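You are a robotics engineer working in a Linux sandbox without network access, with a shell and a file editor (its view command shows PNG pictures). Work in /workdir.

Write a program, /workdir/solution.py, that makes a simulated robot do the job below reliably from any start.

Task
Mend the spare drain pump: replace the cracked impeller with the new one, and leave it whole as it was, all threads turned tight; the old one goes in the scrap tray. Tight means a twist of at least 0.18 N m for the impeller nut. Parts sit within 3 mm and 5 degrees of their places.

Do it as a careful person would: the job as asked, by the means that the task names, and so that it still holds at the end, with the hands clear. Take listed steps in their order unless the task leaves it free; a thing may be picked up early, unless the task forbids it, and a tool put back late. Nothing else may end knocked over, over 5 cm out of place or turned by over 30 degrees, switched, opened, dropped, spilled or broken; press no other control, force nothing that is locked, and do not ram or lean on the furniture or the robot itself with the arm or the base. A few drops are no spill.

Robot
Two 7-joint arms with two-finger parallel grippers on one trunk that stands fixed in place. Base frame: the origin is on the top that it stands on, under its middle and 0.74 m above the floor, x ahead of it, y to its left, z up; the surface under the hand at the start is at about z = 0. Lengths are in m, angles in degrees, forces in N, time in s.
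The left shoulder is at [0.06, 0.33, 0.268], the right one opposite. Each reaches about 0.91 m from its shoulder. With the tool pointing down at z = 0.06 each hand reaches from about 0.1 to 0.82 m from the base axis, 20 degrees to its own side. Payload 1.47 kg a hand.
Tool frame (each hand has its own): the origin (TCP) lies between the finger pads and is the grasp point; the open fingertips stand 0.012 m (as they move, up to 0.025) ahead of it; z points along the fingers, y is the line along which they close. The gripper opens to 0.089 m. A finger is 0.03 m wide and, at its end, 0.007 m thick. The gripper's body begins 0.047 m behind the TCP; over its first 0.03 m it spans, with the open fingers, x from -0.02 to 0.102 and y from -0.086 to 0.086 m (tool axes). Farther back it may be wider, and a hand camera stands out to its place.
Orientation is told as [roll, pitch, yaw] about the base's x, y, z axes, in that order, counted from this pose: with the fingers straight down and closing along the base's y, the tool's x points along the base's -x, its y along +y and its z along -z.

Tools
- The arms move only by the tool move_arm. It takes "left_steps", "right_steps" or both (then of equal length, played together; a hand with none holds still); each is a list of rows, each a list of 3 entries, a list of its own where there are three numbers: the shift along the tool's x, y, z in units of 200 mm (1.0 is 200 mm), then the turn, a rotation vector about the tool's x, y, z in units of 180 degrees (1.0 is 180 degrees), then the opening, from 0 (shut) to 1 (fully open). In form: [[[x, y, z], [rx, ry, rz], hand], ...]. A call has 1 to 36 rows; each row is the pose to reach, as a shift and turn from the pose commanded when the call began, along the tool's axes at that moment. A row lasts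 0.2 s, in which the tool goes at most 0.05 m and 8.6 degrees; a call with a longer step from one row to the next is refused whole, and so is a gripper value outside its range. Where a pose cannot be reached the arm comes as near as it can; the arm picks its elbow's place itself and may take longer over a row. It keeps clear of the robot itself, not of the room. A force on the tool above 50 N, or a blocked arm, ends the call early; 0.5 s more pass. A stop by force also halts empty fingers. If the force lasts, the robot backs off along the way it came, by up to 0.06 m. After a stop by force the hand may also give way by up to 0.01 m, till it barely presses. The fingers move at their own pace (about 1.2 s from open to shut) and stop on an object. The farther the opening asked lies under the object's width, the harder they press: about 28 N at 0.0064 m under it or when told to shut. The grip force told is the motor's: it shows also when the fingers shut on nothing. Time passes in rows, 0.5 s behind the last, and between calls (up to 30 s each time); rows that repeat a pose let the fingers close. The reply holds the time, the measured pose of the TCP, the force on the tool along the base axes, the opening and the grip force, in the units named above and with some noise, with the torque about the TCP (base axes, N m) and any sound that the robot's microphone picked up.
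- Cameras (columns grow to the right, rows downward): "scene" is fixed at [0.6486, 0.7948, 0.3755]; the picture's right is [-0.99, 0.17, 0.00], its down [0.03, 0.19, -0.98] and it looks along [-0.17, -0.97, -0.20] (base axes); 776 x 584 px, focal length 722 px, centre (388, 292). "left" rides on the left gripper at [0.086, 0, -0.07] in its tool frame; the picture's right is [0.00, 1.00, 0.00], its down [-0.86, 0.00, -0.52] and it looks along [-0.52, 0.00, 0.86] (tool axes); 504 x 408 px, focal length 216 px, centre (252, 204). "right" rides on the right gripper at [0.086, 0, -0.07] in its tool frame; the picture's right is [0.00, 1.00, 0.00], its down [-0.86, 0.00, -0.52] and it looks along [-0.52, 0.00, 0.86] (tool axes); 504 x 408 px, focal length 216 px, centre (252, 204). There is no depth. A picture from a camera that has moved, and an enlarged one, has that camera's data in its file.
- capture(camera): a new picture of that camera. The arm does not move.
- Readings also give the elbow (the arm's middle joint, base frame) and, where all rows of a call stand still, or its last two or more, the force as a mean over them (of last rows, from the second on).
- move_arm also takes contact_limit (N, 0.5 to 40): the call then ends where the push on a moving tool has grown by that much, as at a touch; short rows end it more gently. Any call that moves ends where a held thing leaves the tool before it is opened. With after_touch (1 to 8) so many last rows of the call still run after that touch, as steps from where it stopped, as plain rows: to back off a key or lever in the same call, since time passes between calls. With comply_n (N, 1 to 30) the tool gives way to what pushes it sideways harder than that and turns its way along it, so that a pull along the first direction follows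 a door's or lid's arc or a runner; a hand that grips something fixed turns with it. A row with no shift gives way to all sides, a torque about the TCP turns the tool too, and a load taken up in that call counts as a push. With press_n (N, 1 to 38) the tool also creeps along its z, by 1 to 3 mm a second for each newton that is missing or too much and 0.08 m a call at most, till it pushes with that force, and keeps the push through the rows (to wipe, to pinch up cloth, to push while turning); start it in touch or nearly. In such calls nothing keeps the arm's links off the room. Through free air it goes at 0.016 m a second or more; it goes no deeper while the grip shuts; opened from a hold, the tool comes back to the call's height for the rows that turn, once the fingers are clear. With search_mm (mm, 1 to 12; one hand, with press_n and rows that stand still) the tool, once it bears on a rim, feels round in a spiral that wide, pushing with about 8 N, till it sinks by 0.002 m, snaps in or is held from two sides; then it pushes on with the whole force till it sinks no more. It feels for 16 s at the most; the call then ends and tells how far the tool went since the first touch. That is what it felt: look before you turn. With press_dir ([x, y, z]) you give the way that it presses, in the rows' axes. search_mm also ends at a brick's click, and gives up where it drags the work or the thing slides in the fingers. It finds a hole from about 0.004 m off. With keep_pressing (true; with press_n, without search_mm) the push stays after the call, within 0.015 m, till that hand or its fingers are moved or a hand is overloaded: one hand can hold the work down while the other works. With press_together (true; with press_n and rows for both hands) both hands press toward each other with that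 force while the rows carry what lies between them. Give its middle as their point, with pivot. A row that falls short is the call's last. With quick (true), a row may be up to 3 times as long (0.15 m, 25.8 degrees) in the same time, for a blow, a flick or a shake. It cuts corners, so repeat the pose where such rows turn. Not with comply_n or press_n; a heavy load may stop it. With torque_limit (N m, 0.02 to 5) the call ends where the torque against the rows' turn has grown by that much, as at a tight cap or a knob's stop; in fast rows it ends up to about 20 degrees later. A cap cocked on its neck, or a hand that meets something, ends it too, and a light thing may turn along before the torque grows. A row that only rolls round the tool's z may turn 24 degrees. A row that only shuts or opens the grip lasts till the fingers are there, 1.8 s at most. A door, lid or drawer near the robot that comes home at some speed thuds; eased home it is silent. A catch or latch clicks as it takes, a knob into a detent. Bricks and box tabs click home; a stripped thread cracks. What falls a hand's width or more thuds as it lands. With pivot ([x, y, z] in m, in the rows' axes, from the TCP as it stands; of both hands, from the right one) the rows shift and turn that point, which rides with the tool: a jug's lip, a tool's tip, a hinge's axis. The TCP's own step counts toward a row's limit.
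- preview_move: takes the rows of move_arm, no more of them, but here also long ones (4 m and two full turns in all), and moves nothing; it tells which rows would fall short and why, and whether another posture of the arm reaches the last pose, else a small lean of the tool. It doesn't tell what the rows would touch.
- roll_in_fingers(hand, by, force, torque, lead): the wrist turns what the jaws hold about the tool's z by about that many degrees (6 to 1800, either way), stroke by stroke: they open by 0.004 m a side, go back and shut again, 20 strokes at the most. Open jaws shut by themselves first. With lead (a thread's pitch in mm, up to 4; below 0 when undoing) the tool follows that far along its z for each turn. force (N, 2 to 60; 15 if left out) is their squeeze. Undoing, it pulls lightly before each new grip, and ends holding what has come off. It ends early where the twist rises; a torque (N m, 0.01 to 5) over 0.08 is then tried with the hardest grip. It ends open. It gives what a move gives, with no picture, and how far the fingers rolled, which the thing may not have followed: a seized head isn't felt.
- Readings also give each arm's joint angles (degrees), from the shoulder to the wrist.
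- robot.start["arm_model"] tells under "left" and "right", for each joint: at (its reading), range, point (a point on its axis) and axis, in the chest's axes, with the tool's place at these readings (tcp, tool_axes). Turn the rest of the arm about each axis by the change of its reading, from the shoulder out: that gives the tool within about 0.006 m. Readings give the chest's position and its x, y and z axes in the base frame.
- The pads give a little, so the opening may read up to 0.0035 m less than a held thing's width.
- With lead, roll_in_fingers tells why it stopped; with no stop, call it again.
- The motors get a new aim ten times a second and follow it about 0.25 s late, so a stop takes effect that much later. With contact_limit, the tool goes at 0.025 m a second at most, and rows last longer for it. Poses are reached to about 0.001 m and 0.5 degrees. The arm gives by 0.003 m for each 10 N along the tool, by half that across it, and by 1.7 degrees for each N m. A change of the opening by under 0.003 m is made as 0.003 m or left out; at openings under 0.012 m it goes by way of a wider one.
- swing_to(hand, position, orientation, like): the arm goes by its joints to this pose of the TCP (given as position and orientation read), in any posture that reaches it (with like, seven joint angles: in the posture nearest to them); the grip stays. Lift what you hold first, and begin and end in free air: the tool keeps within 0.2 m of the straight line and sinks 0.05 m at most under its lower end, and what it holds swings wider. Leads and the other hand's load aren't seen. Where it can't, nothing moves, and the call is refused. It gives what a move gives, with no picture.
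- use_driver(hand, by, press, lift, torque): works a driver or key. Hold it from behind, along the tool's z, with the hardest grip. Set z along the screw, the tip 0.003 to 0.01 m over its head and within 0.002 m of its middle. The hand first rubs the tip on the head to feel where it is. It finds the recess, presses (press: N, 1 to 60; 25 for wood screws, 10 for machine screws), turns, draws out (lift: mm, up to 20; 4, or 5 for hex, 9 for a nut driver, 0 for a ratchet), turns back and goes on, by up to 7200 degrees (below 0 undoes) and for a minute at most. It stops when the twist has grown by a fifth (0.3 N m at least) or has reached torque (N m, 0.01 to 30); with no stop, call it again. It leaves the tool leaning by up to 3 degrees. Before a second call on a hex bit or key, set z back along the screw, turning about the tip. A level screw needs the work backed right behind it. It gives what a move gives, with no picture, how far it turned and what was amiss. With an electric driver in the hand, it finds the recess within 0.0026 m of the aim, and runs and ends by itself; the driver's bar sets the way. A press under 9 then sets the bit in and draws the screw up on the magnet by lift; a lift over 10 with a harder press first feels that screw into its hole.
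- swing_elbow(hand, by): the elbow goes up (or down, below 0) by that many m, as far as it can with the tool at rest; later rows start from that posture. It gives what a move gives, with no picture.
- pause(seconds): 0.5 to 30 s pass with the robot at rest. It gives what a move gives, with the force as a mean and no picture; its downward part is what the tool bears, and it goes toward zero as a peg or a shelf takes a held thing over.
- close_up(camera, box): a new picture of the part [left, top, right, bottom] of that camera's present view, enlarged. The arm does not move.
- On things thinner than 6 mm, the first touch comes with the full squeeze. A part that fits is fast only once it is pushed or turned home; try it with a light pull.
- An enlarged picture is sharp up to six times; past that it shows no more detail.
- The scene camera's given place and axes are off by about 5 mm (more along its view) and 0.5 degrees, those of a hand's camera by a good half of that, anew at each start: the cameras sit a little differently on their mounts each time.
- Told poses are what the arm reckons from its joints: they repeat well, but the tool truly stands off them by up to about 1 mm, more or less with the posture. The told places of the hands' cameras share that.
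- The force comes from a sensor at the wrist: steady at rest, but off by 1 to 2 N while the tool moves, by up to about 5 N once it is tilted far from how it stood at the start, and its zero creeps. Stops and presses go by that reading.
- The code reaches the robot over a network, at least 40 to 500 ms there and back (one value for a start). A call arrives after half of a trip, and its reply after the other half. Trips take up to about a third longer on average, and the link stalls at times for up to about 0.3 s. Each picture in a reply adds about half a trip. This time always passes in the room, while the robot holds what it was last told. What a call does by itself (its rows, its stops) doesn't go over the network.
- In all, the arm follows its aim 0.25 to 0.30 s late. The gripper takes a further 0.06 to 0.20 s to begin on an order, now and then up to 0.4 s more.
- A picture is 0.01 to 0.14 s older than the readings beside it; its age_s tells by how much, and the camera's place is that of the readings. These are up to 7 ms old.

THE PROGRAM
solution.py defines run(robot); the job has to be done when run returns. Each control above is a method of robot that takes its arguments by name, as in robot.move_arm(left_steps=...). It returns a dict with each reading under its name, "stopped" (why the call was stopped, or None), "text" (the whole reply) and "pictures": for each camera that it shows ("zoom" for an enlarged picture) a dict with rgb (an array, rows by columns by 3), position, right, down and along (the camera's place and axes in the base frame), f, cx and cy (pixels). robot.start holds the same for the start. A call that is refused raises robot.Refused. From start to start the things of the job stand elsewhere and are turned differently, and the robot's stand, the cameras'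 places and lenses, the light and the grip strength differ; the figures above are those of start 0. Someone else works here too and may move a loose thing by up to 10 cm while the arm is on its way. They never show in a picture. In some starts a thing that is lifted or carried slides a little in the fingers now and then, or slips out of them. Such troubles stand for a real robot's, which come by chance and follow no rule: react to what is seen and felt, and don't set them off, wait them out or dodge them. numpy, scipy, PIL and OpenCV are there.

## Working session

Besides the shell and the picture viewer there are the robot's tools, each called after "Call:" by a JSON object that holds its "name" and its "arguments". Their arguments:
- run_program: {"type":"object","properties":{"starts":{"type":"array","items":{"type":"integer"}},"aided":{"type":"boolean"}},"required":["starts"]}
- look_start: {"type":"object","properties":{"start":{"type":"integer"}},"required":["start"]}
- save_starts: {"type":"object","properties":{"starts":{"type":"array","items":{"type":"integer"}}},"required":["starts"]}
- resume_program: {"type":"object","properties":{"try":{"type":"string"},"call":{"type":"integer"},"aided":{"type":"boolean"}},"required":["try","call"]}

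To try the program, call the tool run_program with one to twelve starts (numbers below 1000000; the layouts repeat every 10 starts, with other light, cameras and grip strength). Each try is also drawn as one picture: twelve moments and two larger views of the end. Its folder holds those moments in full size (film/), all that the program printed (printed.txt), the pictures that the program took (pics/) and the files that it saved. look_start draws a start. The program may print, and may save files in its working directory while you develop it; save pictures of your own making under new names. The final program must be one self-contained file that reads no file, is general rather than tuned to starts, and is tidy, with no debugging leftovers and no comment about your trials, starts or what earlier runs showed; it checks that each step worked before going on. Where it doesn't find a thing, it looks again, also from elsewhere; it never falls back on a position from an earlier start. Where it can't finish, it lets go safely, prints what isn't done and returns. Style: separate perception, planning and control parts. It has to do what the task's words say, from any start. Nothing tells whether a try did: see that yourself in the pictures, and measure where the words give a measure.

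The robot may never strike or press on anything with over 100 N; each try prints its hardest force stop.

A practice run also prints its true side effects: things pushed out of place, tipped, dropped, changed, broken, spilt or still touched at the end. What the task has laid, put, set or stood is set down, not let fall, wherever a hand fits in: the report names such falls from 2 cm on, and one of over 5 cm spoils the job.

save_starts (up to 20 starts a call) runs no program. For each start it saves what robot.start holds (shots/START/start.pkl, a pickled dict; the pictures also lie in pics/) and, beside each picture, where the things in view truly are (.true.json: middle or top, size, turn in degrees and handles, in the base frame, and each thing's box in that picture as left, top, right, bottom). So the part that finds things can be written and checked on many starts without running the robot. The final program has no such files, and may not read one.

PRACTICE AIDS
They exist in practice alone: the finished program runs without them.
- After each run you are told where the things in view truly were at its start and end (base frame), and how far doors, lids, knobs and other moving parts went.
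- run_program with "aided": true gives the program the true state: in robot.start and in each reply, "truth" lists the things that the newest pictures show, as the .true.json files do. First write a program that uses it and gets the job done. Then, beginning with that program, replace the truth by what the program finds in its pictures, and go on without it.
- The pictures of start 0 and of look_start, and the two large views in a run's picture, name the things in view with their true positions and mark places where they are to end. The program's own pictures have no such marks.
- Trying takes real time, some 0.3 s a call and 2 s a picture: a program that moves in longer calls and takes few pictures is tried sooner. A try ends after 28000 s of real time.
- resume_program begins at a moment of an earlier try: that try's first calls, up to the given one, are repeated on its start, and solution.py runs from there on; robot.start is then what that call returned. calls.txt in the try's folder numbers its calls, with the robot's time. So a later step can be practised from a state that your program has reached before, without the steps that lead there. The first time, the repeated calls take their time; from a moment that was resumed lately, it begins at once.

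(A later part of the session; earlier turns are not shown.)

```bash
cd /workdir && cat src/c_planning.py src/d_control.py
```

```text
# ======================================================================================
# Planning: obstacles, grasps, places to put things and the ways between them
# ======================================================================================

SHOULDERS = {"left": np.array([0.06, 0.33]), "right": np.array([0.06, -0.33])}
SHOULDER_HEIGHT = 0.268
HANDEDNESS = {"left": 1.0, "right": -1.0}
OTHER = {"left": "right", "right": "left"}
REACH = (0.26, 0.66)
WRIST_REACH = 0.66
HOVER = 0.06
CEILING = 0.40
PARKED = np.array([0.42, 0.55, 0.42, 65.0, 0.0])      # of the left arm: elbow out, shoulder turned from the work
PARKED_JOINTS = [85.0, -61.0, -51.0, 88.0, -56.0, 124.0, -100.0]


def for_side(pose, side):
    """A pose of the left hand, or its mirror image for the right."""
    return pose * [1, HANDEDNESS[side], 1, HANDEDNESS[side], 1]


def box(place, size, shift=(0.0, 0.0, 0.0)):
    """A convex solid is a list of planes (outward normal, offset)."""
    axes = turn("z", place[3])
    middle = place[:3] + axes @ shift + UP * size[2] / 2
    return np.array([[*(sign * normal), sign * normal @ middle + length / 2]
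                     for normal, length in zip(axes.T, size) for sign in (1, -1)])


def column(centre, radius, low, high):
    sides = [[*heading(a), 0.0, heading(a) @ centre[:2] + radius] for a in range(0, 360, 30)]
    return np.array(sides + [[0, 0, 1, high], [0, 0, -1, -low]])


def easel(place):
    depth, _, height = LEAFLET_SIZE
    front = np.append(heading(place[3]), 0.0)
    normal = (front * height + UP * depth * 0.8) / np.hypot(height, depth * 0.8)
    return np.vstack([box(place, LEAFLET_SIZE), [*normal, normal @ (place[:3] + front * depth / 2)]])


def hand_spheres(opening):
    """The hand as spheres (x, y, z, radius) in the tool frame; the first four are the fingertips."""
    tip, half = tip_reach(opening), opening / 2
    spheres = [(x, s * (half + 0.004), tip - 0.006, 0.006) for x in (-0.008, 0.008) for s in (-1, 1)]
    for s in (-1, 1):
        spheres += [(0, s * (half + 0.006), tip - 0.022, 0.014), (0, s * (half + 0.010), tip - 0.046, 0.018),
                    (0, s * (0.035 + opening / 3), -0.066, 0.022), (0, s * 0.025, -0.090, 0.040),
                    (0, s * 0.020, -0.130, 0.042)]
    spheres += [(0, 0, -0.180, 0.046), (0, 0, -0.240, 0.050), (0.086, 0, -0.075, 0.027), (0.060, 0, -0.110, 0.025)]
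    return np.array(spheres)


def load_spheres(hold):
    part = hold.part
    axes = tool_axes([0, 0, 0, 0, hold.lean])
    radius = min(0.015, part.height / 2)
    ring = [(*((part.radius - radius) * heading(a)), radius) for a in range(0, 360, 30)] + [(0, 0, radius)]
    return np.column_stack([hold.offset + np.array(ring) @ axes, np.full(len(ring), radius)])


def between(poses, step=0.02, angle=10.0):
    """The poses, with others filled in between them."""
    filled = [poses[0]]
    for a, b in zip(poses, poses[1:]):
        count = int(np.ceil(max(np.linalg.norm(b[:3] - a[:3]) / step, np.abs(b[3:] - a[3:]).max() / angle, 1)))
        filled += [a + (b - a) * k / count for k in range(1, count + 1)]
    return filled


class Planner:
    def __init__(self, bench, side):
        self.bench = bench
        self.side = side
        self.shoulder = SHOULDERS[side]
        self.other_shoulder = SHOULDERS[OTHER[side]]

    def solids(self, without=None, with_pump=True):
        bench, origin, other = self.bench, np.zeros(4), self.other_shoulder
        solids = [column(origin, 0.052, 0, 0.10), box(origin, (0.165, 0.07, 0.045), (-0.005, 0, 0.075)),
                  column([-0.015, 0], 0.03, 0, 0.3), column([-0.055, 0], 0.045, 0.3, 0.8),
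                  column(self.shoulder, 0.075, 0, 0.7), column(other, 0.066, 0, 0.34),
                  box(np.array([*other, 0.2, 0.0]), (0.26, 0.11, 0.14))]
        if with_pump:
            outlet = bench.pump[:2] + OUTLET[0] * heading(bench.pump[3] + OUTLET[1])
            solids += [box(bench.pump, BOARD_SIZE), box(bench.pump, (0.09, 0.17, 0.09)),
                       box(bench.pump, (0.04, 0.05, 0.035), (-0.07, 0.07, 0)),
                       column(bench.pump, 0.072, 0, CASING_TOP), column(bench.pump, 0.01, 0, 0.16),
                       column(outlet, 0.02, 0.09, OUTLET[2])]
        if bench.tray is not None:
            depth, length, height = TRAY_SIZE
            for s in (-0.5, 0.5):
                solids += [box(bench.tray, (0.006, length, height), (s * (depth - 0.006), 0, 0)),
                           box(bench.tray, (depth, 0.006, height), (0, s * (length - 0.006), 0))]
        if bench.leaflet is not None:
            solids.append(easel(bench.leaflet))
        for part, place in bench.places.items():
            if part != without and (with_pump or not bench.in_pump(place)):
                solids += [column(place, part.radius, place[2], place[2] + part.boss),
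                           column(place, part.width / 2, place[2], place[2] + part.height)]
        return solids

    def gaps(self, poses, spheres, solids):
        """For each pose, the least distance from the spheres and the wrist to the solids, or to the end of the reach."""
        poses = np.asarray(poses)
        axes = Rotation.from_euler("z", poses[:, 3:4], degrees=True).as_matrix() @ FINGERS_DOWN \
            @ Rotation.from_euler("y", poses[:, 4:5], degrees=True).as_matrix()
        points = poses[:, None, :3] + np.einsum("pij,sj->psi", axes, spheres[:, :3])
        wrist = poses[:, :3] - 0.247 * axes[:, :, 2]
        inward = self.shoulder - wrist[:, :2]
        wrist[:, :2] += 0.076 * inward / np.linalg.norm(inward, axis=1, keepdims=True)
        points = np.concatenate([points, wrist[:, None]], axis=1)
        radii = np.append(spheres[:, 3], 0.05)
        distances = np.min([(points @ planes[:, :3].T - planes[:, 3]).max(axis=2) for planes in solids], axis=0)
        stretch = np.linalg.norm(wrist - [*self.shoulder, SHOULDER_HEIGHT], axis=1)
        return np.minimum((distances - radii).min(axis=1), WRIST_REACH - stretch)

    def easy_yaw(self, point):
        """The hand's yaw over a point at which the last joint is in the middle of its range."""
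        return bearing(point[:2] - self.shoulder) + 180.0 * HANDEDNESS[self.side]

    def eased(self, pose, period=360.0):
        """The like pose whose yaw is easiest on the wrist."""
        easy = self.easy_yaw(pose)
        return moved(pose, yaw=easy + wrap(pose[3] - easy, period) - pose[3])

    def routes(self, start, goal, opening, hold=None):
        """Ways up, across and down that are clear of things, the shortest first."""
        spheres = np.vstack([hand_spheres(opening), load_spheres(hold)]) if hold else hand_spheres(opening)
        solids = self.solids(hold.part if hold else None)
        rise = [moved(start, z=z) for z in np.arange(0, 0.1, 0.01)]
        start = rise[int(np.argmax(self.gaps(rise, spheres, solids) > 0.006))]
        wanted = float(np.clip(self.gaps([start, goal], spheres, solids).min() - 0.002, 0.004, 0.025))
        across = heading(bearing(goal - start) + 90)
        floor = max(start[2], goal[2])
        options = product(np.arange(floor, max(floor, CEILING) + 0.001, 0.03), (0, 0.06, -0.06, 0.13, -0.13), (0.5, 0, 1))
        tight = []
        for height, bend, turned in sorted(options, key=lambda o: 2 * o[0] + 1.5 * abs(o[1]) + 0.1 * abs(o[2] - 0.5)):
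            middle = np.array([*(start[:2] + goal[:2]) / 2 + bend * across, height, *start[3:] + turned * (goal - start)[3:]])
            way = [moved(start, z=height - start[2]), middle, moved(goal, z=height - goal[2]), goal]
            gap = self.gaps(between([start] + way), spheres, solids).min()
            if gap >= wanted:
                yield way
            elif gap > min(wanted - 0.01, 0.004):
                tight.append((gap, way))
        yield from (way for _, way in sorted(tight, key=lambda found: -found[0]))

    @staticmethod
    def grasp(part, place, yaw, lean=0.0):
        """The pose that takes a part by its boss. Leant, it holds the boss nearer the fingertips' lower corner."""
        pose = np.array([*place[:3], yaw, lean])
        axes = tool_axes(pose)
        slope = np.radians(lean)
        aside = np.sign(lean) * 0.006
        contact = place[:3] + UP * (part.boss + 0.007 * abs(np.sin(slope)))
        pose[:3] = contact + aside * axes[:, 0] - tip_reach(part.width) * axes[:, 2]
        return pose

    def grasps(self, part, place):
        """Grasps that are clear of other things, the likeliest first."""
        in_pump = self.bench.in_pump(place)
        spheres, solids = hand_spheres(part.width + 0.022), self.solids(part, not in_pump)
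        found = []
        for lean, offset in product((0,) if in_pump else (0, 12, -12, 20, -20, 28, -28), range(-180, 181, 20)):
            pose = self.grasp(part, place, self.easy_yaw(place) + offset, lean)
            way = between([pose, backed(pose, HOVER), moved(backed(pose, HOVER), z=0.12)], 0.03)
            gap = min(self.gaps(way, spheres[4:], solids).min(), self.gaps(way, spheres, solids).min() + 0.01)
            if gap > 0.005:
                cost = abs(lean) / 6 + abs(offset) / 150 - 100 * min(gap, 0.025)
                if part is PLATE:
                    cost += max(abs(wrap(pose[3] + 180 - place[3])) - 60, 0) / 50
                found.append((cost, pose))
        return [pose for _, pose in sorted(found, key=lambda item: item[0])]

    def clearances(self, hold, poses):
        """How far hand and load keep off other things on the way down to each pose."""
        solids = self.solids(hold.part)
        shapes = hand_spheres(hold.part.width + 0.022), load_spheres(hold)
        return np.min([self.gaps(poses + [0, 0, z, 0, 0], spheres, solids)
                       for spheres in shapes for z in (0, 0.06, 0.12, 0.18)], axis=0)

    def spots(self, hold):
        """Poses that stand a held part on the bare top, the likeliest first."""
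        part, room = hold.part, self.bench.room
        distance = np.linalg.norm(room[:, :2] - self.shoulder, axis=1)
        room = room[(room[:, 2] > part.radius + 0.012) & (distance > REACH[0]) & (distance < REACH[1])]
        away = np.linalg.norm(room[:, :2] - self.bench.pump[:2], axis=1) \
            + 2 * np.maximum(0.4 - np.linalg.norm(room[:, :2] - self.other_shoulder, axis=1), 0)
        options = []
        for offset in (0, 60, -60, 120, -120) if len(room) else ():
            poses = np.array([hold.pose_at([x, y, 0.0], self.easy_yaw(np.array([x, y])) + offset) for x, y, _ in room])
            gaps = np.minimum(self.clearances(hold, poses), room[:, 2] - part.radius + 0.01)
            costs = away + abs(offset) / 3000 - 12 * np.minimum(gaps, 0.04)
            options += [(cost, pose) for cost, gap, pose in zip(costs, gaps, poses) if gap > 0.012]
        chosen = []
        for _, pose in sorted(options, key=lambda option: option[0]):
            if len(chosen) < 12 and all(np.linalg.norm(pose[:2] - other[:2]) > 0.04 for other in chosen):
                chosen.append(pose)
        return chosen

    def tray_spots(self, hold):
        """Poses that stand a held part in the middle of the scrap tray, the likeliest first."""
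        middle = self.bench.tray[:3] + UP * TRAY_FLOOR
        offsets = np.arange(-150, 151, 30)
        poses = np.array([hold.pose_at(middle, self.easy_yaw(middle) + offset) for offset in offsets])
        gaps = np.min([self.gaps(poses + [0, 0, z, 0, 0], hand_spheres(hold.part.width + 0.022), self.solids(hold.part))
                       for z in (0, 0.06, 0.12, 0.18)], axis=0)
        order = np.argsort(np.abs(offsets) / 150 - 100 * np.minimum(gaps, 0.04))
        return [poses[k] for k in order if gaps[k] > 0.004]

    def lookouts(self, point):
        """High poses to look from: round a point, if there is one, then all over the bench."""
        points = [] if point is None else [(point[:2], 0.30)]
        points += [(self.bench.pump[:2], 0.38)] + [(np.array([0.34, y]), 0.40) for y in (0.2, -0.15)]
        spheres, solids = hand_spheres(FULL_OPENING), self.solids()
        poses = [np.array([*xy, z, self.easy_yaw(xy) + offset, 0.0]) for xy, z in points for offset in (0, 120, -120)]
        return [pose for pose in poses if self.gaps([pose], spheres, solids)[0] > 0.02]


# ======================================================================================
# Control: one arm
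# ======================================================================================

ROW_LIMIT = 36
FAST, SLOW, CREEP = 0.045, 0.004, 0.0015     # m to a row
GIVE = np.array([0.00015, 0.00015, 0.0003])  # m that the arm gives for each N


class Arm:
    """Moves an arm through poses in the base frame and keeps its latest readings."""

    def __init__(self, robot, side):
        self.robot = robot
        self.side = side
        self.reading = robot.start
        self.heard = ""
        self.tare()
        self.opening = self.width
        self.aim = self.frame()
        self.pose = np.zeros(5)
        self.pose = self.measured() * [1, 1, 1, 1, 0]

    def note(self, reading):
        self.reading = {**self.reading, **reading}
        self.heard += "".join(line for line in reading["text"].splitlines() if line.startswith("heard"))
        return reading

    def read(self, name):
        return np.array(self.reading[f"{self.side}_{name}"])

    @property
    def width(self):
        return float(self.read("opening"))

    @property
    def force(self):
        return self.read("wrist_force") - self.zero[:3]

    @property
    def twist(self):
        return float(self.read("ft_torque")[2] - self.zero[5])

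    def tare(self):
        """Take what the wrist feels now, in free air, as no load."""
        self.zero = np.append(self.read("wrist_force"), self.read("ft_torque"))

    def has_let_go(self, width):
        """Whether a thing of this width is gone from between the fingers."""
        return self.width < width - 0.004 or "left the tool" in (self.reading["stopped"] or "")

    def frame(self):
        """The tool's position and axes, as read."""
        axes = Rotation.from_euler("xyz", self.read("orientation"), degrees=True).as_matrix() @ FINGERS_DOWN
        return self.read("position"), axes

    def measured(self):
        position, axes = self.frame()
        yaw = self.pose[3] + wrap(bearing(axes[:, 1]) - 90 - self.pose[3])
        level = tool_axes([0, 0, 0, yaw, 0])
        return np.array([*position, yaw, np.degrees(np.arctan2(axes[:, 2] @ level[:, 0], axes[:, 2] @ level[:, 2]))])

    def steps(self, stops, step=FAST, angle=None):
        """(pose, opening) for each row. A stop is a pose, or an opening; till the first pose the hand stays as it is."""
        pose, opening, steps, moving = self.pose, self.opening, [], False
        for stop in stops:
            if np.isscalar(stop):
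                opening = stop
                steps.append((pose if moving else None, opening))
                continue
            change = stop - pose
            if moving and not change.any():
                continue
            rolls = np.abs(change[:3]).max() < 1e-9 and pose[4] == stop[4] == 0
            count = int(np.ceil(max(np.linalg.norm(change[:3]) / step,
                                    np.hypot(*change[3:]) / (angle or (23.5 if rolls else 7.5)), 1)))
            steps += [(pose + change * k / count, opening) for k in range(0 if rolls and not moving else 1, count + 1)]
            pose, moving = stop, True
        return steps

    def rows(self, steps):
        """The rows of one call: shifts and turns from the pose that the arm now aims at."""
        position, axes = self.aim
        rows, last = [], np.zeros(3)
        for pose, opening in steps:
            shift = vector = np.zeros(3)
            if pose is not None:
                shift = axes.T @ (pose[:3] - position) / 0.2
                vector = Rotation.from_matrix(axes.T @ tool_axes(pose)).as_rotvec() / np.pi
                if np.linalg.norm(vector - last) > 1:
                    vector = vector - 2 * vector / np.linalg.norm(vector)
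            last = vector
            rows.append([shift.tolist(), vector.tolist(), float(np.clip(opening / FULL_OPENING, 0, 1))])
        return rows

    def calls(self, steps):
        """The steps in lots that fit one call and turn the hand by less than a whole turn."""
        lot, start = [], self.pose
        for pose, opening in steps:
            if len(lot) == ROW_LIMIT or (pose is not None and abs(pose[3] - start[3]) > 270):
                yield lot
                lot, start = [(self.pose, self.opening)], self.pose
            lot.append((pose, opening))
        yield lot

    def take_in(self, reading, steps, pressed):
        """Note the reply to a call, and where the arm aims after it; true if all of its rows were done."""
        stopped = self.note(reading)["stopped"] or "out of reach" * ("out of reach" in reading["text"])
        position, axes = self.frame()
        has_moved = steps[-1][0] is not None
        steps = [(self.pose if pose is None else pose, opening) for pose, opening in steps]
        yaw = self.measured()[3]
        self.pose, self.opening = steps[-1] if not stopped else min(
            steps[::-1], key=lambda step: np.linalg.norm(step[0][:3] - position) + 1e-4 * abs(wrap(step[0][3] - yaw)))
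        if "row's line" in stopped:
            self.pose = moved(self.pose, z=position[2] - self.pose[2])
        elif stopped or pressed:
            self.aim = position - self.force * GIVE * (not stopped), axes
            off = self.measured() - self.pose
            self.pose = self.pose + np.where(np.abs(off) > [0.001, 0.001, 0.0, 0.5, 1.0], off, 0.0)
            return not stopped
        aim = (self.pose[:3], tool_axes(self.pose)) if has_moved else self.aim
        share = 0.4 if not stopped and np.linalg.norm(self.force) < 2.5 and abs(self.twist) < 0.06 else 0.0
        off = Rotation.from_matrix(axes @ aim[1].T).as_rotvec()
        self.aim = aim[0] + share * (position - aim[0]), Rotation.from_rotvec(share * off).as_matrix() @ aim[1]
        return not stopped

    def go(self, *stops, step=FAST, angle=None, **options):
        """Go through the stops; false if something ended the move early."""
        for steps in self.calls(self.steps(stops, step, angle)):
            reading = self.robot.move_arm(**{f"{self.side}_steps": self.rows(steps)}, **options)
            if not self.take_in(reading, steps, "press_n" in options):
                return False
        return True

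    def feel(self):
        self.note(self.robot.pause(seconds=0.5))

    def relax(self):
        """Stop pushing on whatever the hand bears on."""
        for _ in range(3):
            if np.linalg.norm(self.force) > 4.0:
                self.go(np.append(self.measured()[:3], self.pose[3:]), step=SLOW)

    def can_reach(self, poses):
        steps = [(pose, self.opening) for pose in between([self.pose, *poses], 0.2, 90.0)[1:]]
        try:
            return "every row is in reach" in self.robot.preview_move(**{f"{self.side}_steps": self.rows(steps)})["text"]
        except self.robot.Refused:
            return False

    def swing(self, pose, joints):
        """Go to an upright pose by the joints, in the posture nearest to the given one."""
        self.reading = self.robot.swing_to(hand=self.side, position=pose[:3].tolist(),
                                           orientation=[0.0, 0.0, float(wrap(pose[3]))], like=[float(q) for q in joints])
        self.aim, self.pose = self.frame(), pose
        self.pose = self.measured() * [1, 1, 1, 1, 0]

    def roll_wrist(self, angle):
        """Turn the last joint alone, so that the arm sweeps over nothing."""
        joints = self.read("joint angles") + np.append(np.zeros(6), angle)
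        self.swing(moved(self.pose, yaw=angle * HANDEDNESS[self.side]), joints)

    def raise_elbow(self):
        """Bring the elbow back up if it has wandered to a side."""
        reach = self.read("position")[:2] - SHOULDERS[self.side]
        if abs(heading(bearing(reach) + 90) @ (self.read("elbow")[:2] - SHOULDERS[self.side])) > 0.08:
            self.reading = self.robot.swing_elbow(hand=self.side, by=0.3)

    def picture(self, point=None, radius=None):
        """The hand camera's whole view, or a close-up of the ball round a point."""
        frame = None if point is None else close_up_frame(self.measured(), point, radius)
        if frame:
            return self.note(self.robot.close_up(camera=self.side, box=frame))["pictures"]["zoom"]
        return self.note(self.robot.capture(camera=self.side))["pictures"][self.side]


def close_up_frame(pose, point, radius):
    """The part of a hand camera's picture that holds the ball round a point, if that is worth enlarging."""
    seen = turn("y", 31.0) @ (tool_axes(pose).T @ (point[:3] - pose[:3]) - [0.086, 0.0, -0.07])
    if seen[2] < radius:
        return None
    size = np.array([504.0, 408.0])
    middle = size / 2 + 216.0 * np.array([seen[1], -seen[0]]) / seen[2]
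    half = np.maximum(216.0 * radius / seen[2], 36.0) * size / size[1]
    if half[1] > 180:
        return None
    middle = np.clip(middle, half, size - half)
    return [int(v) for v in (*np.ceil(middle - half), *np.floor(middle + half))]
```

```bash
cd /workdir && cat src/e_job.py
```

```text
# ======================================================================================
# Control: the job
# ======================================================================================

OTHER_LOOKOUTS = np.array([[0.30, 0.26, 0.45, 0.0, 0.0], [0.42, 0.14, 0.45, 0.0, 0.0]])
STROKE = 240.0
STUD_TOP = 0.159
THREAD_LENGTH = 0.0065
TRIES = 5


class Job:
    def __init__(self, robot):
        self.robot = robot
        self.arms = {side: Arm(robot, side) for side in SHOULDERS}
        self.bench = Bench()
        self.eyes = Eyes(self.bench)
        self.arm = self.planner = self.hold = None
        self.lost_at = {}

    # ---- looking

    def look(self, place=None, radius=None, arm=None):
        arm = arm or self.arm
        picture = arm.picture(place, radius)
        return self.eyes.view(picture, arm.side, arm.frame(), arm.width)

    def look_at(self, part, place):
        return self.look(place[:3] + UP * part.height / 2, 1.15 * part.radius + 0.016)

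    def look_round(self, arm):
        views = [self.look(arm=arm)]
        angle = -np.copysign(90.0, arm.read("joint angles")[6])
        for _ in range(3):
            try:
                arm.roll_wrist(angle)
            except self.robot.Refused:
                break
            views.append(self.look(arm=arm))
        return views

    def survey(self):
        """Find the things, from other places too if need be; choose the arm nearer to the pump and park the other."""
        views = []
        for lookout in (None, *OTHER_LOOKOUTS):
            for side, arm in self.arms.items():
                if lookout is not None:
                    arm.go(for_side(lookout, side))
                views += self.look_round(arm)
            if self.eyes.survey(views):
                break
        else:
            raise Trouble("the pump, the tray or the new impeller is nowhere to be seen")
        self.bench.places.update({part: self.seat(part) for part in (STRAINER, PLATE, NUT, OLD_IMPELLER)})
        side = min(SHOULDERS, key=lambda side: np.linalg.norm(SHOULDERS[side] - self.bench.pump[:2]))
        self.arms[OTHER[side]].swing(for_side(PARKED, OTHER[side]), PARKED_JOINTS)
        self.arm, self.planner = self.arms[side], Planner(self.bench, side)

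    def sight_pump(self, part):
        """Look at the uppermost part from all sides: that gives the pump's axis and the camera's true place."""
        place, views = self.seat(part), []
        easy = self.planner.easy_yaw(place)
        for offset, height in ((135, 0.11), (45, 0.07), (-45, 0.11), (-135, 0.07)):
            self.travel([self.planner.grasp(part, place, easy + offset * HANDEDNESS[self.arm.side])], height, FULL_OPENING)
            views.append(self.look(place[:3] + UP * 0.02, 0.095))
        self.eyes.sight_pump(part, views)

    def search(self, part):
        """Look for a part: from where the hand is, from above its last place, then all over the bench."""
        last = self.lost_at[part] = self.bench.places.pop(part, self.lost_at.get(part))
        for pose in [None, *self.planner.lookouts(last)]:
            if pose is not None:
                try:
                    self.travel([pose], 0.0, FULL_OPENING)
                except Trouble:
                    continue
            place = self.eyes.locate(part, self.look(), last)
            if place is not None:
                self.bench.places[part] = place
                return
        raise Trouble(f"the {part.name} is nowhere to be seen")

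    # ---- handling

    def travel(self, poses, above=HOVER, opening=None):
        """Go by a clear way to just above the first of the poses that the arm can get to; gives that pose."""
        for pose in poses[:12]:
            ways = self.planner.routes(self.arm.pose, backed(pose, above), opening or self.arm.width, self.hold)
            way = next((way for way in islice(ways, 3) if self.arm.can_reach([*way, pose])), None)
            if way:
                break
        else:
            self.arm.raise_elbow()
            raise Trouble("no fitting pose is in reach")
        done = self.arm.go(way[0], *([opening] if opening and opening != self.arm.opening else []), *way[1:])
        self.check_grip()
        self.arm.raise_elbow()
        if not done:
            raise Trouble("the hand did not get through")
        self.arm.tare()
        return pose

    def check_grip(self):
        if self.hold and self.arm.has_let_go(self.hold.part.width):
            part = self.hold.part
            self.lost_at[part], self.hold = self.hold.place_at(self.arm.pose), None
            self.arm.go(FULL_OPENING, moved(self.arm.pose, z=0.04))
            raise Lost(f"the {part.name} slipped from the fingers")

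    def approach(self, part):
        """Hover over a part and see exactly where it lies; gives the pose that takes it."""
        for _ in range(TRIES):
            if part not in self.bench.places:
                self.search(part)
            place = self.bench.places[part]
            pose = self.travel(self.planner.grasps(part, place), opening=FULL_OPENING)
            seen = self.eyes.measure(part, self.look_at(part, place), place)
            if seen is None:
                self.search(part)
                continue
            self.bench.places[part] = seen
            if self.is_seated(part):
                seen[:3] = self.seat(part)[:3]
            elif self.is_on_stud(part):
                seen[:2] = self.bench.pump[:2]
            if np.linalg.norm(seen[:3] - place[:3]) < 0.01:
                return self.planner.grasp(part, seen, *pose[3:])
        raise Trouble(f"the {part.name} can't be made out")

    def grip(self, part):
        pose = self.approach(part)
        clear = self.arm.go(backed(pose, 0.04), part.width + 0.022, backed(pose, 0.024)) \
            and self.arm.go(pose, step=SLOW, contact_limit=5)
        if clear:
            self.arm.go(0.0)
        if not clear or abs(self.arm.width - part.width) > 0.003:
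            self.arm.go(part.width + 0.022, backed(self.arm.pose, HOVER))
            raise Trouble(f"the fingers missed the {part.name}")
        self.hold = Hold.of(part, self.bench.places.pop(part), pose)

    def lift(self, height=0.04):
        if self.arm.go(moved(self.arm.pose, z=0.016), step=SLOW):
            self.arm.go(backed(self.arm.pose, height - 0.016))
        self.check_grip()

    def inspect(self):
        """See how the part sits in the fingers by now."""
        place = self.hold.place_at(self.arm.pose)
        hold = self.eyes.in_hand(self.hold, self.look_at(self.hold.part, place))
        if hold is None:
            self.arm.feel()
            self.check_grip()
            return False
        self.hold = hold
        return True

    def lower(self, goal, step=SLOW, beyond=0.004):
        """Go down to a pose and a little beyond, till something is felt; gives the height that is left."""
        self.arm.go(moved(goal, z=-beyond), step=step, contact_limit=4)
        self.check_grip()
        return self.arm.pose[2] - goal[2]

    def release(self, place):
        self.arm.relax()
        part, self.hold = self.hold.part, None
        self.bench.places[part] = place
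        self.arm.go(part.width + 0.022, backed(self.arm.pose, HOVER))

    def set_down(self, poses):
        """Stand the held part down by the first of the poses that is in reach and where it comes to rest."""
        for _ in range(3):
            goal = self.travel(poses)
            place = self.hold.place_at(goal)
            if self.inspect():
                goal = self.hold.pose_at(place, goal[3])
            self.arm.go(backed(goal, 0.018))
            if abs(self.lower(goal, beyond=0.01)) < 0.007:
                return self.release(np.append(self.hold.place_at(self.arm.pose)[:2], place[2:]))
            self.lift(HOVER)
            poses = [other for other in poses if np.linalg.norm(other[:2] - goal[:2]) > 0.02]
        raise Trouble(f"there is no place for the {self.hold.part.name}")

    def set_aside(self):
        self.set_down(self.planner.spots(self.hold))

    def seat(self, part):
        return np.array([*self.bench.pump[:2], part.seat, self.bench.pump[3]])

    def is_seated(self, part):
        place = self.bench.places.get(part)
        return place is not None and np.linalg.norm(place[:3] - self.seat(part)[:3]) < 0.004

    def is_on_stud(self, part):
        place = self.bench.places[part]
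        return part is NUT and self.bench.in_pump(place) and np.linalg.norm(place[:2] - self.bench.pump[:2]) < 0.004

    def take(self, part):
        """Have a part in the hand, clear of what it stood on."""
        if self.hold:
            return
        self.grip(part)
        if part is NUT and np.linalg.norm(self.arm.pose[:2] - self.bench.pump[:2]) < 0.004:
            self.undo_nut()
        self.lift()
        self.inspect()

    def find(self, part):
        """Where a part is, unless it is in the hand."""
        if not self.hold and part not in self.bench.places:
            self.search(part)
        return self.bench.places.get(part)

    def remove(self, part):
        """Have a part off the pump, standing on the bare top."""
        place = self.find(part)
        if place is None or place[2] > 0.002:
            self.take(part)
            self.set_aside()

    def seating_poses(self, part, height):
        """Poses that hold the part over its seat, turned so that it fits."""
        if part is NUT:
            return [self.hold.pose_at(self.seat(part)[:3] + UP * height, self.planner.easy_yaw(self.bench.pump) + STROKE / 2)]
        pose = self.planner.eased(self.hold.pose_for(self.seat(part) + [0, 0, height, 0]), part.period)
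        other = np.copysign(part.period, self.planner.easy_yaw(pose) - pose[3])
        return [pose, self.hold.pose_for(self.hold.place_at(pose) + [0, 0, 0, other])]

    def bring(self, part):
        """Have a part level in the hand, just over the pump; gives the pose that seats it."""
        height = max(STUD_TOP, 0.168 * (part is STRAINER)) + 0.008 - part.seat
        for _ in range(TRIES):
            self.take(part)
            if self.hold.is_square():
                pose = self.travel(self.seating_poses(part, height), 0.025)
                if self.inspect() and self.hold.is_square():
                    pose = min(self.seating_poses(part, height), key=lambda other: abs(other[3] - pose[3]))
                    self.arm.go(pose)
                    return moved(pose, z=-height)
            self.set_aside()
        raise Trouble(f"the {part.name} won't sit square in the fingers")

    def feel_round(self, goal):
        """Feel for the opening under the part; gives the goal, shifted to where the part has got."""
        self.arm.go(self.arm.pose, press_n=8, search_mm=4)
        self.check_grip()
        position, axes = self.arm.frame()
        middle = position + axes @ self.hold.offset
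        pose = self.hold.pose_at(middle, self.arm.measured()[3])
        self.arm.go(pose, step=CREEP, angle=1.0)
        return moved(pose, z=goal[2] - pose[2])

    def wiggle(self, goal, swing):
        """Turn the part to and fro under a light push; gives the goal, turned as the part ends."""
        place = self.hold.place_at(self.arm.pose)
        turns = [self.hold.pose_for(place + [0, 0, 0, k * swing]) for k in (0, 1, -1, 0)]
        self.arm.go(*turns, angle=1.0, press_n=6, torque_limit=0.15)
        self.check_grip()
        return moved(self.arm.pose, z=goal[2] - self.arm.pose[2])

    def ease_in(self, goal, slack=0.004):
        """Lower a part to its seat, turning it to and fro or feeling round where it catches."""
        for swing in (5, 0, 10, 0):
            if self.lower(goal, CREEP) < slack:
                return
            goal = self.wiggle(goal, swing) if swing else self.feel_round(goal)
        if self.lower(goal, CREEP) > slack:
            self.put_by(f"the {self.hold.part.name} does not go in")

    def put_by(self, reason):
        """Give up this try: the part is stood aside, to be taken afresh."""
        self.arm.relax()
        self.lift(HOVER)
        self.set_aside()
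        raise Trouble(reason)

    def leave_seated(self, part):
        """Let go of a part and see that it sits in its place."""
        seat = self.seat(part)
        self.release(seat)
        for _ in range(2):
            seen = self.eyes.measure(part, self.look_at(part, seat), seat)
            if seen is not None:
                self.bench.places[part] = seen
                break
            self.arm.go(moved(self.arm.pose, z=0.02, yaw=np.copysign(70, self.planner.easy_yaw(seat) - self.arm.pose[3])))
        if not self.is_seated(part):
            raise Trouble(f"the {part.name} does not sit in its place")
        self.bench.places[part] = seat

    # ---- the nut

    def regrip(self, pose):
        self.arm.go(NUT.width + 0.009, moved(pose, yaw=self.arm.pose[3] - pose[3]), pose, 0.0)
        self.check_grip()

    def is_nut_held_down(self, pose, turn_by=0.0):
        """Pull lightly on the nut, turning it meanwhile if need be; true if the thread holds it."""
        pulled = moved(pose, z=0.0027)
        self.arm.go(pulled, moved(pulled, yaw=turn_by))
        self.check_grip()
        return self.arm.force[2] < -2.5

    def undo_nut(self):
        pose, easy = self.arm.pose, self.planner.easy_yaw(self.bench.pump)
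        for _ in range(18):
            angle = easy + STROKE / 2 - pose[3]
            if not self.is_nut_held_down(pose, angle) and self.arm.go(moved(self.arm.pose, z=0.006), step=CREEP, contact_limit=5):
                return
            pose = moved(pose, z=THREAD_PITCH * angle / 360, yaw=angle - STROKE)
            self.regrip(pose)
        self.release(self.seat(NUT))
        raise Trouble("the nut does not come off")

    def start_nut(self):
        """Set the nut on the stud and turn it till the thread holds it."""
        goal = moved(self.bring(NUT), z=THREAD_LENGTH)
        for count in range(3):
            if self.lower(goal, CREEP) > 0.002 or count:
                goal = self.feel_round(goal)
            place = self.hold.place_at(moved(self.arm.pose, z=-0.0018))
            self.arm.go(*[self.hold.pose_for(place - [0, 0, 0, angle]) for angle in np.linspace(0, STROKE, 33)], torque_limit=0.2)
            if self.is_nut_held_down(np.append(self.arm.measured()[:3], self.arm.pose[3:])):
                return
            self.arm.go(moved(goal, z=0.008, yaw=self.arm.pose[3] - goal[3]), moved(goal, z=0.008))
        self.put_by("the nut does not take the thread")

    def run_down_nut(self):
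        """Turn the nut down the stud, stroke by stroke, till it is tight; gives the turns that it took."""
        start = moved(self.planner.grasp(NUT, self.seat(NUT), self.planner.easy_yaw(self.bench.pump) + STROKE / 2), z=0.001)
        self.hold, turned = Hold.of(NUT, self.seat(NUT), start), STROKE
        while turned < 12 * 360:
            self.regrip(start)
            free = self.arm.go(moved(start, z=-0.0016), moved(start, z=-0.0016, yaw=-STROKE), torque_limit=0.2)
            turned += max(start[3] - self.arm.pose[3], 30)
            if (not free or self.arm.twist > 0.06 or turned > 6 * 360) and self.tighten_nut():
                return turned / 360
        self.release(self.seat(NUT))
        raise Trouble("the nut does not get tight")

    def tighten_nut(self):
        """Turn on in small steps; true once the nut has taken the twist, false if it still runs free."""
        most = 0.0
        for count in range(12):
            self.arm.go(moved(self.arm.pose, yaw=-3), angle=1.5)
            most = max(most, self.arm.twist)
            if most > 1.6 * TIGHT or (count and most < 0.4 * TIGHT):
                break
        return most > 1.2 * TIGHT

    # ---- the steps

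    def sight_strainer(self):
        self.sight_pump(STRAINER)

    def strainer_off(self):
        self.remove(STRAINER)

    def sight_plate(self):
        self.sight_pump(PLATE)

    def plate_off(self):
        self.remove(PLATE)

    def nut_off(self):
        self.remove(NUT)

    def scrap_impeller(self):
        for _ in range(TRIES):
            place = self.find(OLD_IMPELLER)
            if place is not None and self.bench.in_tray(place):
                return
            self.take(OLD_IMPELLER)
            self.travel(self.planner.tray_spots(self.hold), 0.12)
            self.eyes.find_tray(self.look())
            self.set_down(self.planner.tray_spots(self.hold))
            self.search(OLD_IMPELLER)
        raise Trouble("the cracked impeller is not in the tray")

    def fit(self, part):
        self.ease_in(self.bring(part))
        self.arm.go(self.arm.pose, 0.0, 0.0, press_n=8)
        self.leave_seated(part)

    def fit_impeller(self):
        self.fit(NEW_IMPELLER)

    def fit_nut(self):
        self.start_nut()
        turns = self.run_down_nut()
        self.leave_seated(NUT)
        if turns < 4:
            raise Trouble("the nut got tight too soon")

    def fit_plate(self):
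        self.fit(PLATE)

    def fit_strainer(self):
        goal = self.bring(STRAINER)
        self.arm.heard = ""
        self.ease_in(goal)
        for push in (22, 30, 38):
            self.arm.go(self.arm.pose, *[0.0] * 5, press_n=push)
            if "snap" in self.arm.heard:
                break
        else:
            self.arm.go(moved(self.arm.pose, z=-46 * GIVE[2]), step=CREEP * 8)
        self.leave_seated(STRAINER)
        if "snap" not in self.arm.heard:
            raise Trouble("the strainer has not snapped home")

    def withdraw(self):
        """Put down whatever is still held, and take the hand up out of the way."""
        if self.hold:
            self.set_aside()
        if self.arm:
            self.arm.go(moved(self.arm.pose, z=max(CEILING - self.arm.pose[2], 0)), FULL_OPENING)

    def steps(self):
        return [("find the things", self.survey),
                ("find the pump's axis", self.sight_strainer),
                ("take off the strainer", self.strainer_off),
                ("find the plate's tab", self.sight_plate),
                ("take off the inlet plate", self.plate_off),
                ("take off the nut", self.nut_off),
                ("put the cracked impeller in the scrap tray", self.scrap_impeller),
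                ("fit the new impeller", self.fit_impeller),
                ("tighten the nut", self.fit_nut),
                ("put back the inlet plate", self.fit_plate),
                ("put back the strainer", self.fit_strainer)]

    def attempt(self, step):
        """Try a step till it works; false if it won't."""
        for _ in range(TRIES):
            try:
                step()
                return True
            except (Trouble, self.robot.Refused) as trouble:
                print(f"Trouble: {trouble}.")
        return False


def run(robot):
    job = Job(robot)
    steps = job.steps()
    while steps and job.attempt(steps[0][1]):
        steps.pop(0)
    job.attempt(job.withdraw)
    print("Not done: " + "; ".join(name for name, _ in steps) + "." if steps else "The pump is mended.")
```

```bash
cd /workdir && cat dev_log.py dev_truth.py t12.py t10.py data.py pv.py ed.py lg.py
```

```text
# ---------------------------------------------------------------- development only
import pickle as _pickle, time as _time, sys as _sys
np.set_printoptions(precision=4, suppress=True, linewidth=200)


class Logged:
    def __init__(s, robot):
        s._r = robot; s.start = robot.start; s.Refused = robot.Refused; s.n = 0; s.truth = robot.start.get('truth'); s.time = 0

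    def __getattr__(s, name):
        f = getattr(s._r, name)
        def call(**kw):
            fr = _sys._getframe(1); who = []
            while fr and len(who) < 3:
                if fr.f_code.co_name not in ('go', 'attempt', 'run', '_run', '<listcomp>', 'picture', 'look', 'look_at', 'wrapped', '<module>'): who.append(fr.f_code.co_name)
                fr = fr.f_back
            who = '<'.join(who[:3])
            try:
                r = f(**kw)
            except s.Refused as e:
                print('   REFUSED', name, who, str(e)[:200]); raise
            s.n += 1
            if r.get('pictures'):
                s.truth = r.get('truth')
                for p in r['pictures'].values(): p['truth'] = r.get('truth'); p['n'] = s.n
                return r
            if name == 'preview_move':
                if 'every row' not in r['text']: print(f'{s.n:3d} preview', r['text'][:230].replace('\n', ' '))
                return r
            hands = [kw['hand']] if 'hand' in kw else [h for h in ('left', 'right') if h + '_steps' in kw]
            extra = [l[:150] for l in r['text'].split('\n') if not l.startswith(('left_', 'right_', 'chest', 'time_s', 'stopped in', 'stops so', 'truth')) and 'joints allow' not in l]
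            opts = {k: v for k, v in kw.items() if not k.endswith('_steps') and k not in ('hand', 'position', 'orientation', 'like', 'by')}
            for h in hands:
                print(f"{s.n:3d} {r.get('time_s')} {h[0]} {who}", len(kw.get(h + '_steps', [])), *[f'{k[:7]}={v}' for k, v in opts.items()],
                      'p', *r[h + '_position'], 'o', *r[h + '_orientation'], 'F', *r[h + '_wrist_force'], 'Tz', r[h + '_ft_torque'][2], 'w', r[h + '_opening'],
                      'q', *[round(a) for a in r[h + '_joint angles']], 'ez', round(r[h + '_elbow'][2], 2), '|', (r['stopped'] or '')[:110], *extra)
            s.time = r.get('time_s')
            return r
        return call


_VIEWS = []
_plain_run = run
_plain_attempt = Job.attempt


def _attempt(self, step):
    print(f'=== {step.__name__} call {self.robot.n} t {self.robot.time}')
    return _plain_attempt(self, step)


Job.attempt = _attempt


def run(robot):
    import io, contextlib, traceback
    buf = io.StringIO(); logged = Logged(robot)
    try:
        with contextlib.redirect_stdout(buf):
            try:
                _plain_run(logged)
            except Exception:
                traceback.print_exc(file=buf); print('Trouble: CRASH', traceback.format_exc()[-300:])
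    finally:
        _pickle.dump(_VIEWS, open('views.pkl', 'wb'))
        open('log.txt', 'w').write(buf.getvalue())
        step = last = n = ''
        for line in buf.getvalue().split('\n'):
            if line.startswith('==='): step = line.split()[1]
            if line[:4].strip().isdigit(): n = line.split()[0]
            if line.startswith(('Trouble', 'Not done', 'The pump', '!!')) and line != last: print(step, n, line[:330]); last = line


NAMES = {STRAINER: 'pump strainer', PLATE: 'inlet plate', NUT: 'impeller nut', OLD_IMPELLER: 'cracked impeller', NEW_IMPELLER: 'new impeller'}


class Eyes:
    def __init__(s, bench): s.bench = bench

    def view(s, picture, side, frame, opening):
        v = dict(picture); v.update(side=side, frame=frame, opening=opening)
        rec = {k: x for k, x in v.items() if k != 'rgb'}; rec['asked'] = []
        v['rec'] = rec; _VIEWS.append(rec)
        return v

    def thing(s, name, views):
        for v in views:
            for t in v['truth'] or []:
                if t['name'] == name: return t

    def place(s, part, views):
        t = s.thing(NAMES[part], views)
        if t is None: return None
        p = np.array([*t['centre'][:2], t['centre'][2] - part.height / 2, t['yaw'] - 90.0])
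        if part is PLATE: p[:2] -= 0.0045 * heading(p[3])
        if abs(p[2]) < 0.0012: p[2] = 0
        print('      truth', part.name, t['centre'], t['yaw'], 'tilt', t['tilt'], t['foot_top_z'])
        return p

    def survey(s, views):
        for v in views: v['rec']['asked'].append(('survey',))
        b = s.bench
        b.places[STRAINER] = s.place(STRAINER, views)
        b.pump = b.places[STRAINER] * [1, 1, 0, 1]
        b.places[NEW_IMPELLER] = s.place(NEW_IMPELLER, views)
        s.find_tray(*views)
        t = s.thing('drain pump leaflet', views)
        yaw = t['yaw'] - 90.0
        if heading(yaw) @ (b.pump[:2] - t['centre'][:2]) < 0: yaw += 180
        b.leaflet = np.array([*t['centre'][:2], 0, yaw])
        x0, x1, y0, y1 = (-0.095, 0.647, -0.476, 0.42) if b.pump[0] > 0.3 else (-0.095, 0.607, -0.42, b.pump[1] + 0.34)
        X, Y = [a.ravel() for a in np.meshgrid(np.arange(x0, x1, 0.015), np.arange(y0, y1, 0.015))]
        b.room = np.column_stack([X, Y, np.min([X - x0, x1 - X, Y - y0, y1 - Y], axis=0)])
        print('      bench', b.pump, b.tray, b.leaflet)
        return True

    def find_tray(s, *views):
        views[0]['rec']['asked'].append(('tray',))
        t = s.thing('scrap tray inside', views)
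        if t: s.bench.tray = np.array([*t['top'][:2], 0, t['yaw'] - 90.0])
        print('      tray', t)

    def sight_pump(s, part, views):
        for v in views: v['rec']['asked'].append(('sight', part.name))
        p = s.place(part, views)
        s.bench.places[part] = np.array([*s.bench.pump[:2], part.seat, p[3]])
        if part is PLATE: s.bench.pump[3] = p[3]

    def locate(s, part, view, last):
        view['rec']['asked'].append(('locate', part.name, last))
        return s.place(part, [view])

    def measure(s, part, view, guess):
        view['rec']['asked'].append(('measure', part.name, guess))
        return s.place(part, [view])

    def in_hand(s, hold, view):
        view['rec']['asked'].append(('in_hand', hold.part.name, hold.offset, hold.yaw, hold.lean))
        p = s.place(hold.part, [view])
        if p is None: return None
        pos, axes = view['frame']
        yaw = bearing(axes[:, 1]) - 90
        if np.linalg.norm(axes.T @ (p[:3] - pos) - hold.offset) > 0.015: return None
        new = Hold(hold.part, axes.T @ (p[:3] - pos), hold.yaw + wrap(p[3] - yaw - hold.yaw), hold.lean)
        print('      hold', new.offset, round(new.yaw, 1), 'change', new.offset - hold.offset, round(new.yaw - hold.yaw, 1))
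        return new
from pv import *
import time,sys,pickle
ST=pickle.load(open('states.pkl','rb')); M=pickle.load(open('mounts.pkl','rb')); rows={}; bad=[]
for r in data.runs()[4:]:
    name=os.path.basename(r); V=data.views(r,lambda a:a[0] in sys.argv[1:]); b,mounts=ST[name][-1]; e=Eyes(pickle.loads(b)); e.mounts=mounts
    for v in V:
        a=v['asked'][0]; part=PARTS[a[1]]; view=e.view(v,v['side'],v['frame'],v['opening']); tp=true_place(v,part); t0=time.time()
        if a[0]=='measure': p=e.measure(part,view,a[2].copy())
        else: p=e.in_hand(Hold(part,*a[2:]),view)
        s=max([f[0] for f in e.log]+[0])
        if tp is not None and thing(v,NAMES[part])['tilt']>90: tp=None
        if p is None or tp is None:
            print(name[-2:],v['file'][-14:],a[:2],'truth',tp,'found',p,round(s,2))
            if tp is not None: bad.append((view,part,max(e.log,key=lambda f:f[0])[1] if e.log else tp,name[-2:]+v['file'][-14:]))
            continue
        d=view.frame[1].T@(p[:3]-tp[:3]-M[name][6:]) if a[0]=='in_hand' else p[:3]-tp[:3]-M[name][6:]
        row=[*d*1000,wrap(p[3]-tp[3],part.period) if part in(PLATE,NEW_IMPELLER) else 0,np.hypot(*p[4:6]),s,time.time()-t0]
        rows.setdefault((a[0],part.name,'low' if tp[2]<0.1 else 'high'),[]).append(row)
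        if np.abs(row[:3]).max()>2.5 or abs(row[3])>3 or row[4]>3 or s<0.5: bad.append((view,part,p,name[-2:]+v['file'][-14:])); print(name[-2:],v['file'][-14:],a[:2],np.round(row,1))
for k,R in sorted(rows.items()): R=np.array(R); print(*k,len(R),'mean',R.mean(0).round(2),'sd',R[:,:5].std(0).round(2),'min s',R[:,5].min().round(2))
if bad: grid([draw(v,[(OUTLINES[pt],p,(0,255,0))]) for v,pt,p,_ in bad[:15]],cols=5,scale=0.78,labels=[b[3] for b in bad[:15]])
from pv import *
import time,sys,pickle
M=pickle.load(open('mounts.pkl','rb')); out={}
for r in data.runs()[4:]:
    V=data.views(r); e=Eyes(Bench()); mkv=lambda v:e.view(v,v['side'],v['frame'],v['opening'])
    assert e.survey([mkv(v) for v in V if v['asked'][0][0]=='survey'])
    s=thing(V[8],'pump strainer'); tp=np.array([*s['centre'][:2],0,s['yaw']-90.]); m=M[os.path.basename(r)]; line=r[-2:]; st=[]
    for part in (STRAINER,PLATE):
        vs=[v for v in V if v['asked'][0]==('sight',part.name)][:4]
        if not vs: continue
        e.sight_pump(part,[mkv(v) for v in vs]); mm=e.mounts[vs[0]['side']]
        line+=f" | ax {np.round((e.bench.pump[:2]-tp[:2]-m[6:8])*1000,1)} {wrap(e.bench.pump[3]-tp[3]):.1f} dm {np.round((mm[:3]-m[:3])*1000,1)}"
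        st.append((pickle.dumps(e.bench),dict(e.mounts)))
    out[os.path.basename(r)]=st; print(line,flush=True)
pickle.dump(out,open('states.pkl','wb'))
import pickle, glob, json, os, numpy as np
from PIL import Image
def runs(): return sorted(d for d in glob.glob('/workdir/runs/*') if os.path.exists(d+'/views.pkl') and os.path.getsize(d+'/views.pkl')>3000)
def views(run, want=None):
    """views of a run with rgb; want: filter on asked tuple"""
    run = run if run.startswith('/') else '/workdir/runs/'+run
    V=pickle.load(open(run+'/views.pkl','rb'))
    files=sorted(f for f in glob.glob(run+'/pics/*.png') if not os.path.basename(f).startswith('000'))
    assert len(files)==len(V),(run,len(files),len(V))
    out=[]
    for v,f in zip(V,files):
        v['file']=f; v['run']=os.path.basename(run)
        if want is None or any(want(a) for a in v['asked']):
            v['rgb']=np.array(Image.open(f).convert('RGB')); out.append(v)
    return out
import numpy as np, cv2, data
from PIL import Image
exec(open('/workdir/src/a_common.py').read()); exec(open('/workdir/src/b1_core.py').read())
import os
if os.path.exists('/workdir/src/b2_eyes.py'): exec(open('/workdir/src/b2_eyes.py').read())
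np.set_printoptions(precision=4,suppress=True,linewidth=170)
PARTS={p.name:p for p in (STRAINER,PLATE,NUT,OLD_IMPELLER,NEW_IMPELLER)}
NAMES = {STRAINER: 'pump strainer', PLATE: 'inlet plate', NUT: 'impeller nut', OLD_IMPELLER: 'cracked impeller', NEW_IMPELLER: 'new impeller'}
def thing(v,name):
    return next((t for t in v['truth'] or [] if t['name']==name),None)
def true_place(v,part):
    t=thing(v,NAMES[part])
    if t is None: return None
    p=np.array([*t['centre'][:2], sum(t['foot_top_z'])/2-part.height/2, t['yaw']-90.0])
    if part is PLATE: p[:2]-=0.0045*heading(p[3])
    return p
def mk(v,mount=np.zeros(6)): return View(v,v['side'],v['frame'],v['opening'],mount)
def draw(view,items=(),gain=1.0,mask=True):
    im=np.clip(255*(view.rgb/255)**0.7*gain,0,255).astype(np.uint8).copy()
    if mask:
        cs,_=cv2.findContours((view.clear<0.5).astype(np.uint8),cv2.RETR_LIST,cv2.CHAIN_APPROX_NONE); cv2.drawContours(im,cs,-1,(255,0,255),1)
    for o,p,col in items:
        px=view.project(o.at(p)[0])[o.unhidden(p,view)]
        for u,w in px: cv2.circle(im,(int(round(u*16)),int(round(w*16))),18,col,-1,cv2.LINE_AA,4)
    return im
def grid(ims,out='/workdir/pics/s1.png',cols=4,scale=1.0,labels=None):
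    ims=[cv2.resize(i,None,fx=scale,fy=scale,interpolation=cv2.INTER_AREA) for i in ims]
    h=max(i.shape[0] for i in ims); w=max(i.shape[1] for i in ims)
    S=np.zeros((h*((len(ims)+cols-1)//cols),w*cols,3),np.uint8)
    for k,i in enumerate(ims):
        if labels: cv2.putText(i,labels[k],(3,13),0,0.42,(255,255,0),1,cv2.LINE_AA)
        S[k//cols*h:k//cols*h+i.shape[0],k%cols*w:k%cols*w+i.shape[1]]=i
    Image.fromarray(S).save(out)
def edit(path, *pairs):
    s=open(path).read()
    for p in pairs:
        if len(p)==2:
            assert p[0] in s, p[0][:70]
            s=s.replace(p[0],p[1],1)
        else:
            i=s.index(p[0]); j=s.index(p[1],i) if p[1] else len(s); s=s[:i]+p[2]+s[j:]
    open(path,'w').write(s)
import sys,re
# lg.py run first last [width] : compact log between call numbers
d,a,b=sys.argv[1],int(sys.argv[2]),int(sys.argv[3]); w=int(sys.argv[4]) if len(sys.argv)>4 else 170
n=0
for l in open(f'/workdir/runs/{d}/log.txt'):
    m=re.match(r'\s*(\d+) ',l)
    if m: n=int(m.group(1))
    if a<=n<=b:
        l=l.rstrip()
        if 'raise_elbow' in l and len(sys.argv)<6: continue
        if len(sys.argv)<6: l=re.sub(r' q [-0-9 ]* ez [0-9.]*','',l)
        l=re.sub(r'stopped in row (\d+) \(\w+ hand\): (the force on the tool changed|the torque|the held|it sank|.{40}).*?(  heard.*| the \w+ tool went.*)?$',lambda m:f'STOP{m.group(1)} '+{'the force on the tool changed':'touch','the torque':'torque','the held':'LEFT'}.get(m.group(2),m.group(2))+(m.group(3) or ''),l)
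        l=re.sub(r'<\S+','',l,count=1).replace('hand would fall short','short').replace('the arm would meet','meets').replace('no clear posture reaches the last pose from here','none')
        print(l[:w])
```

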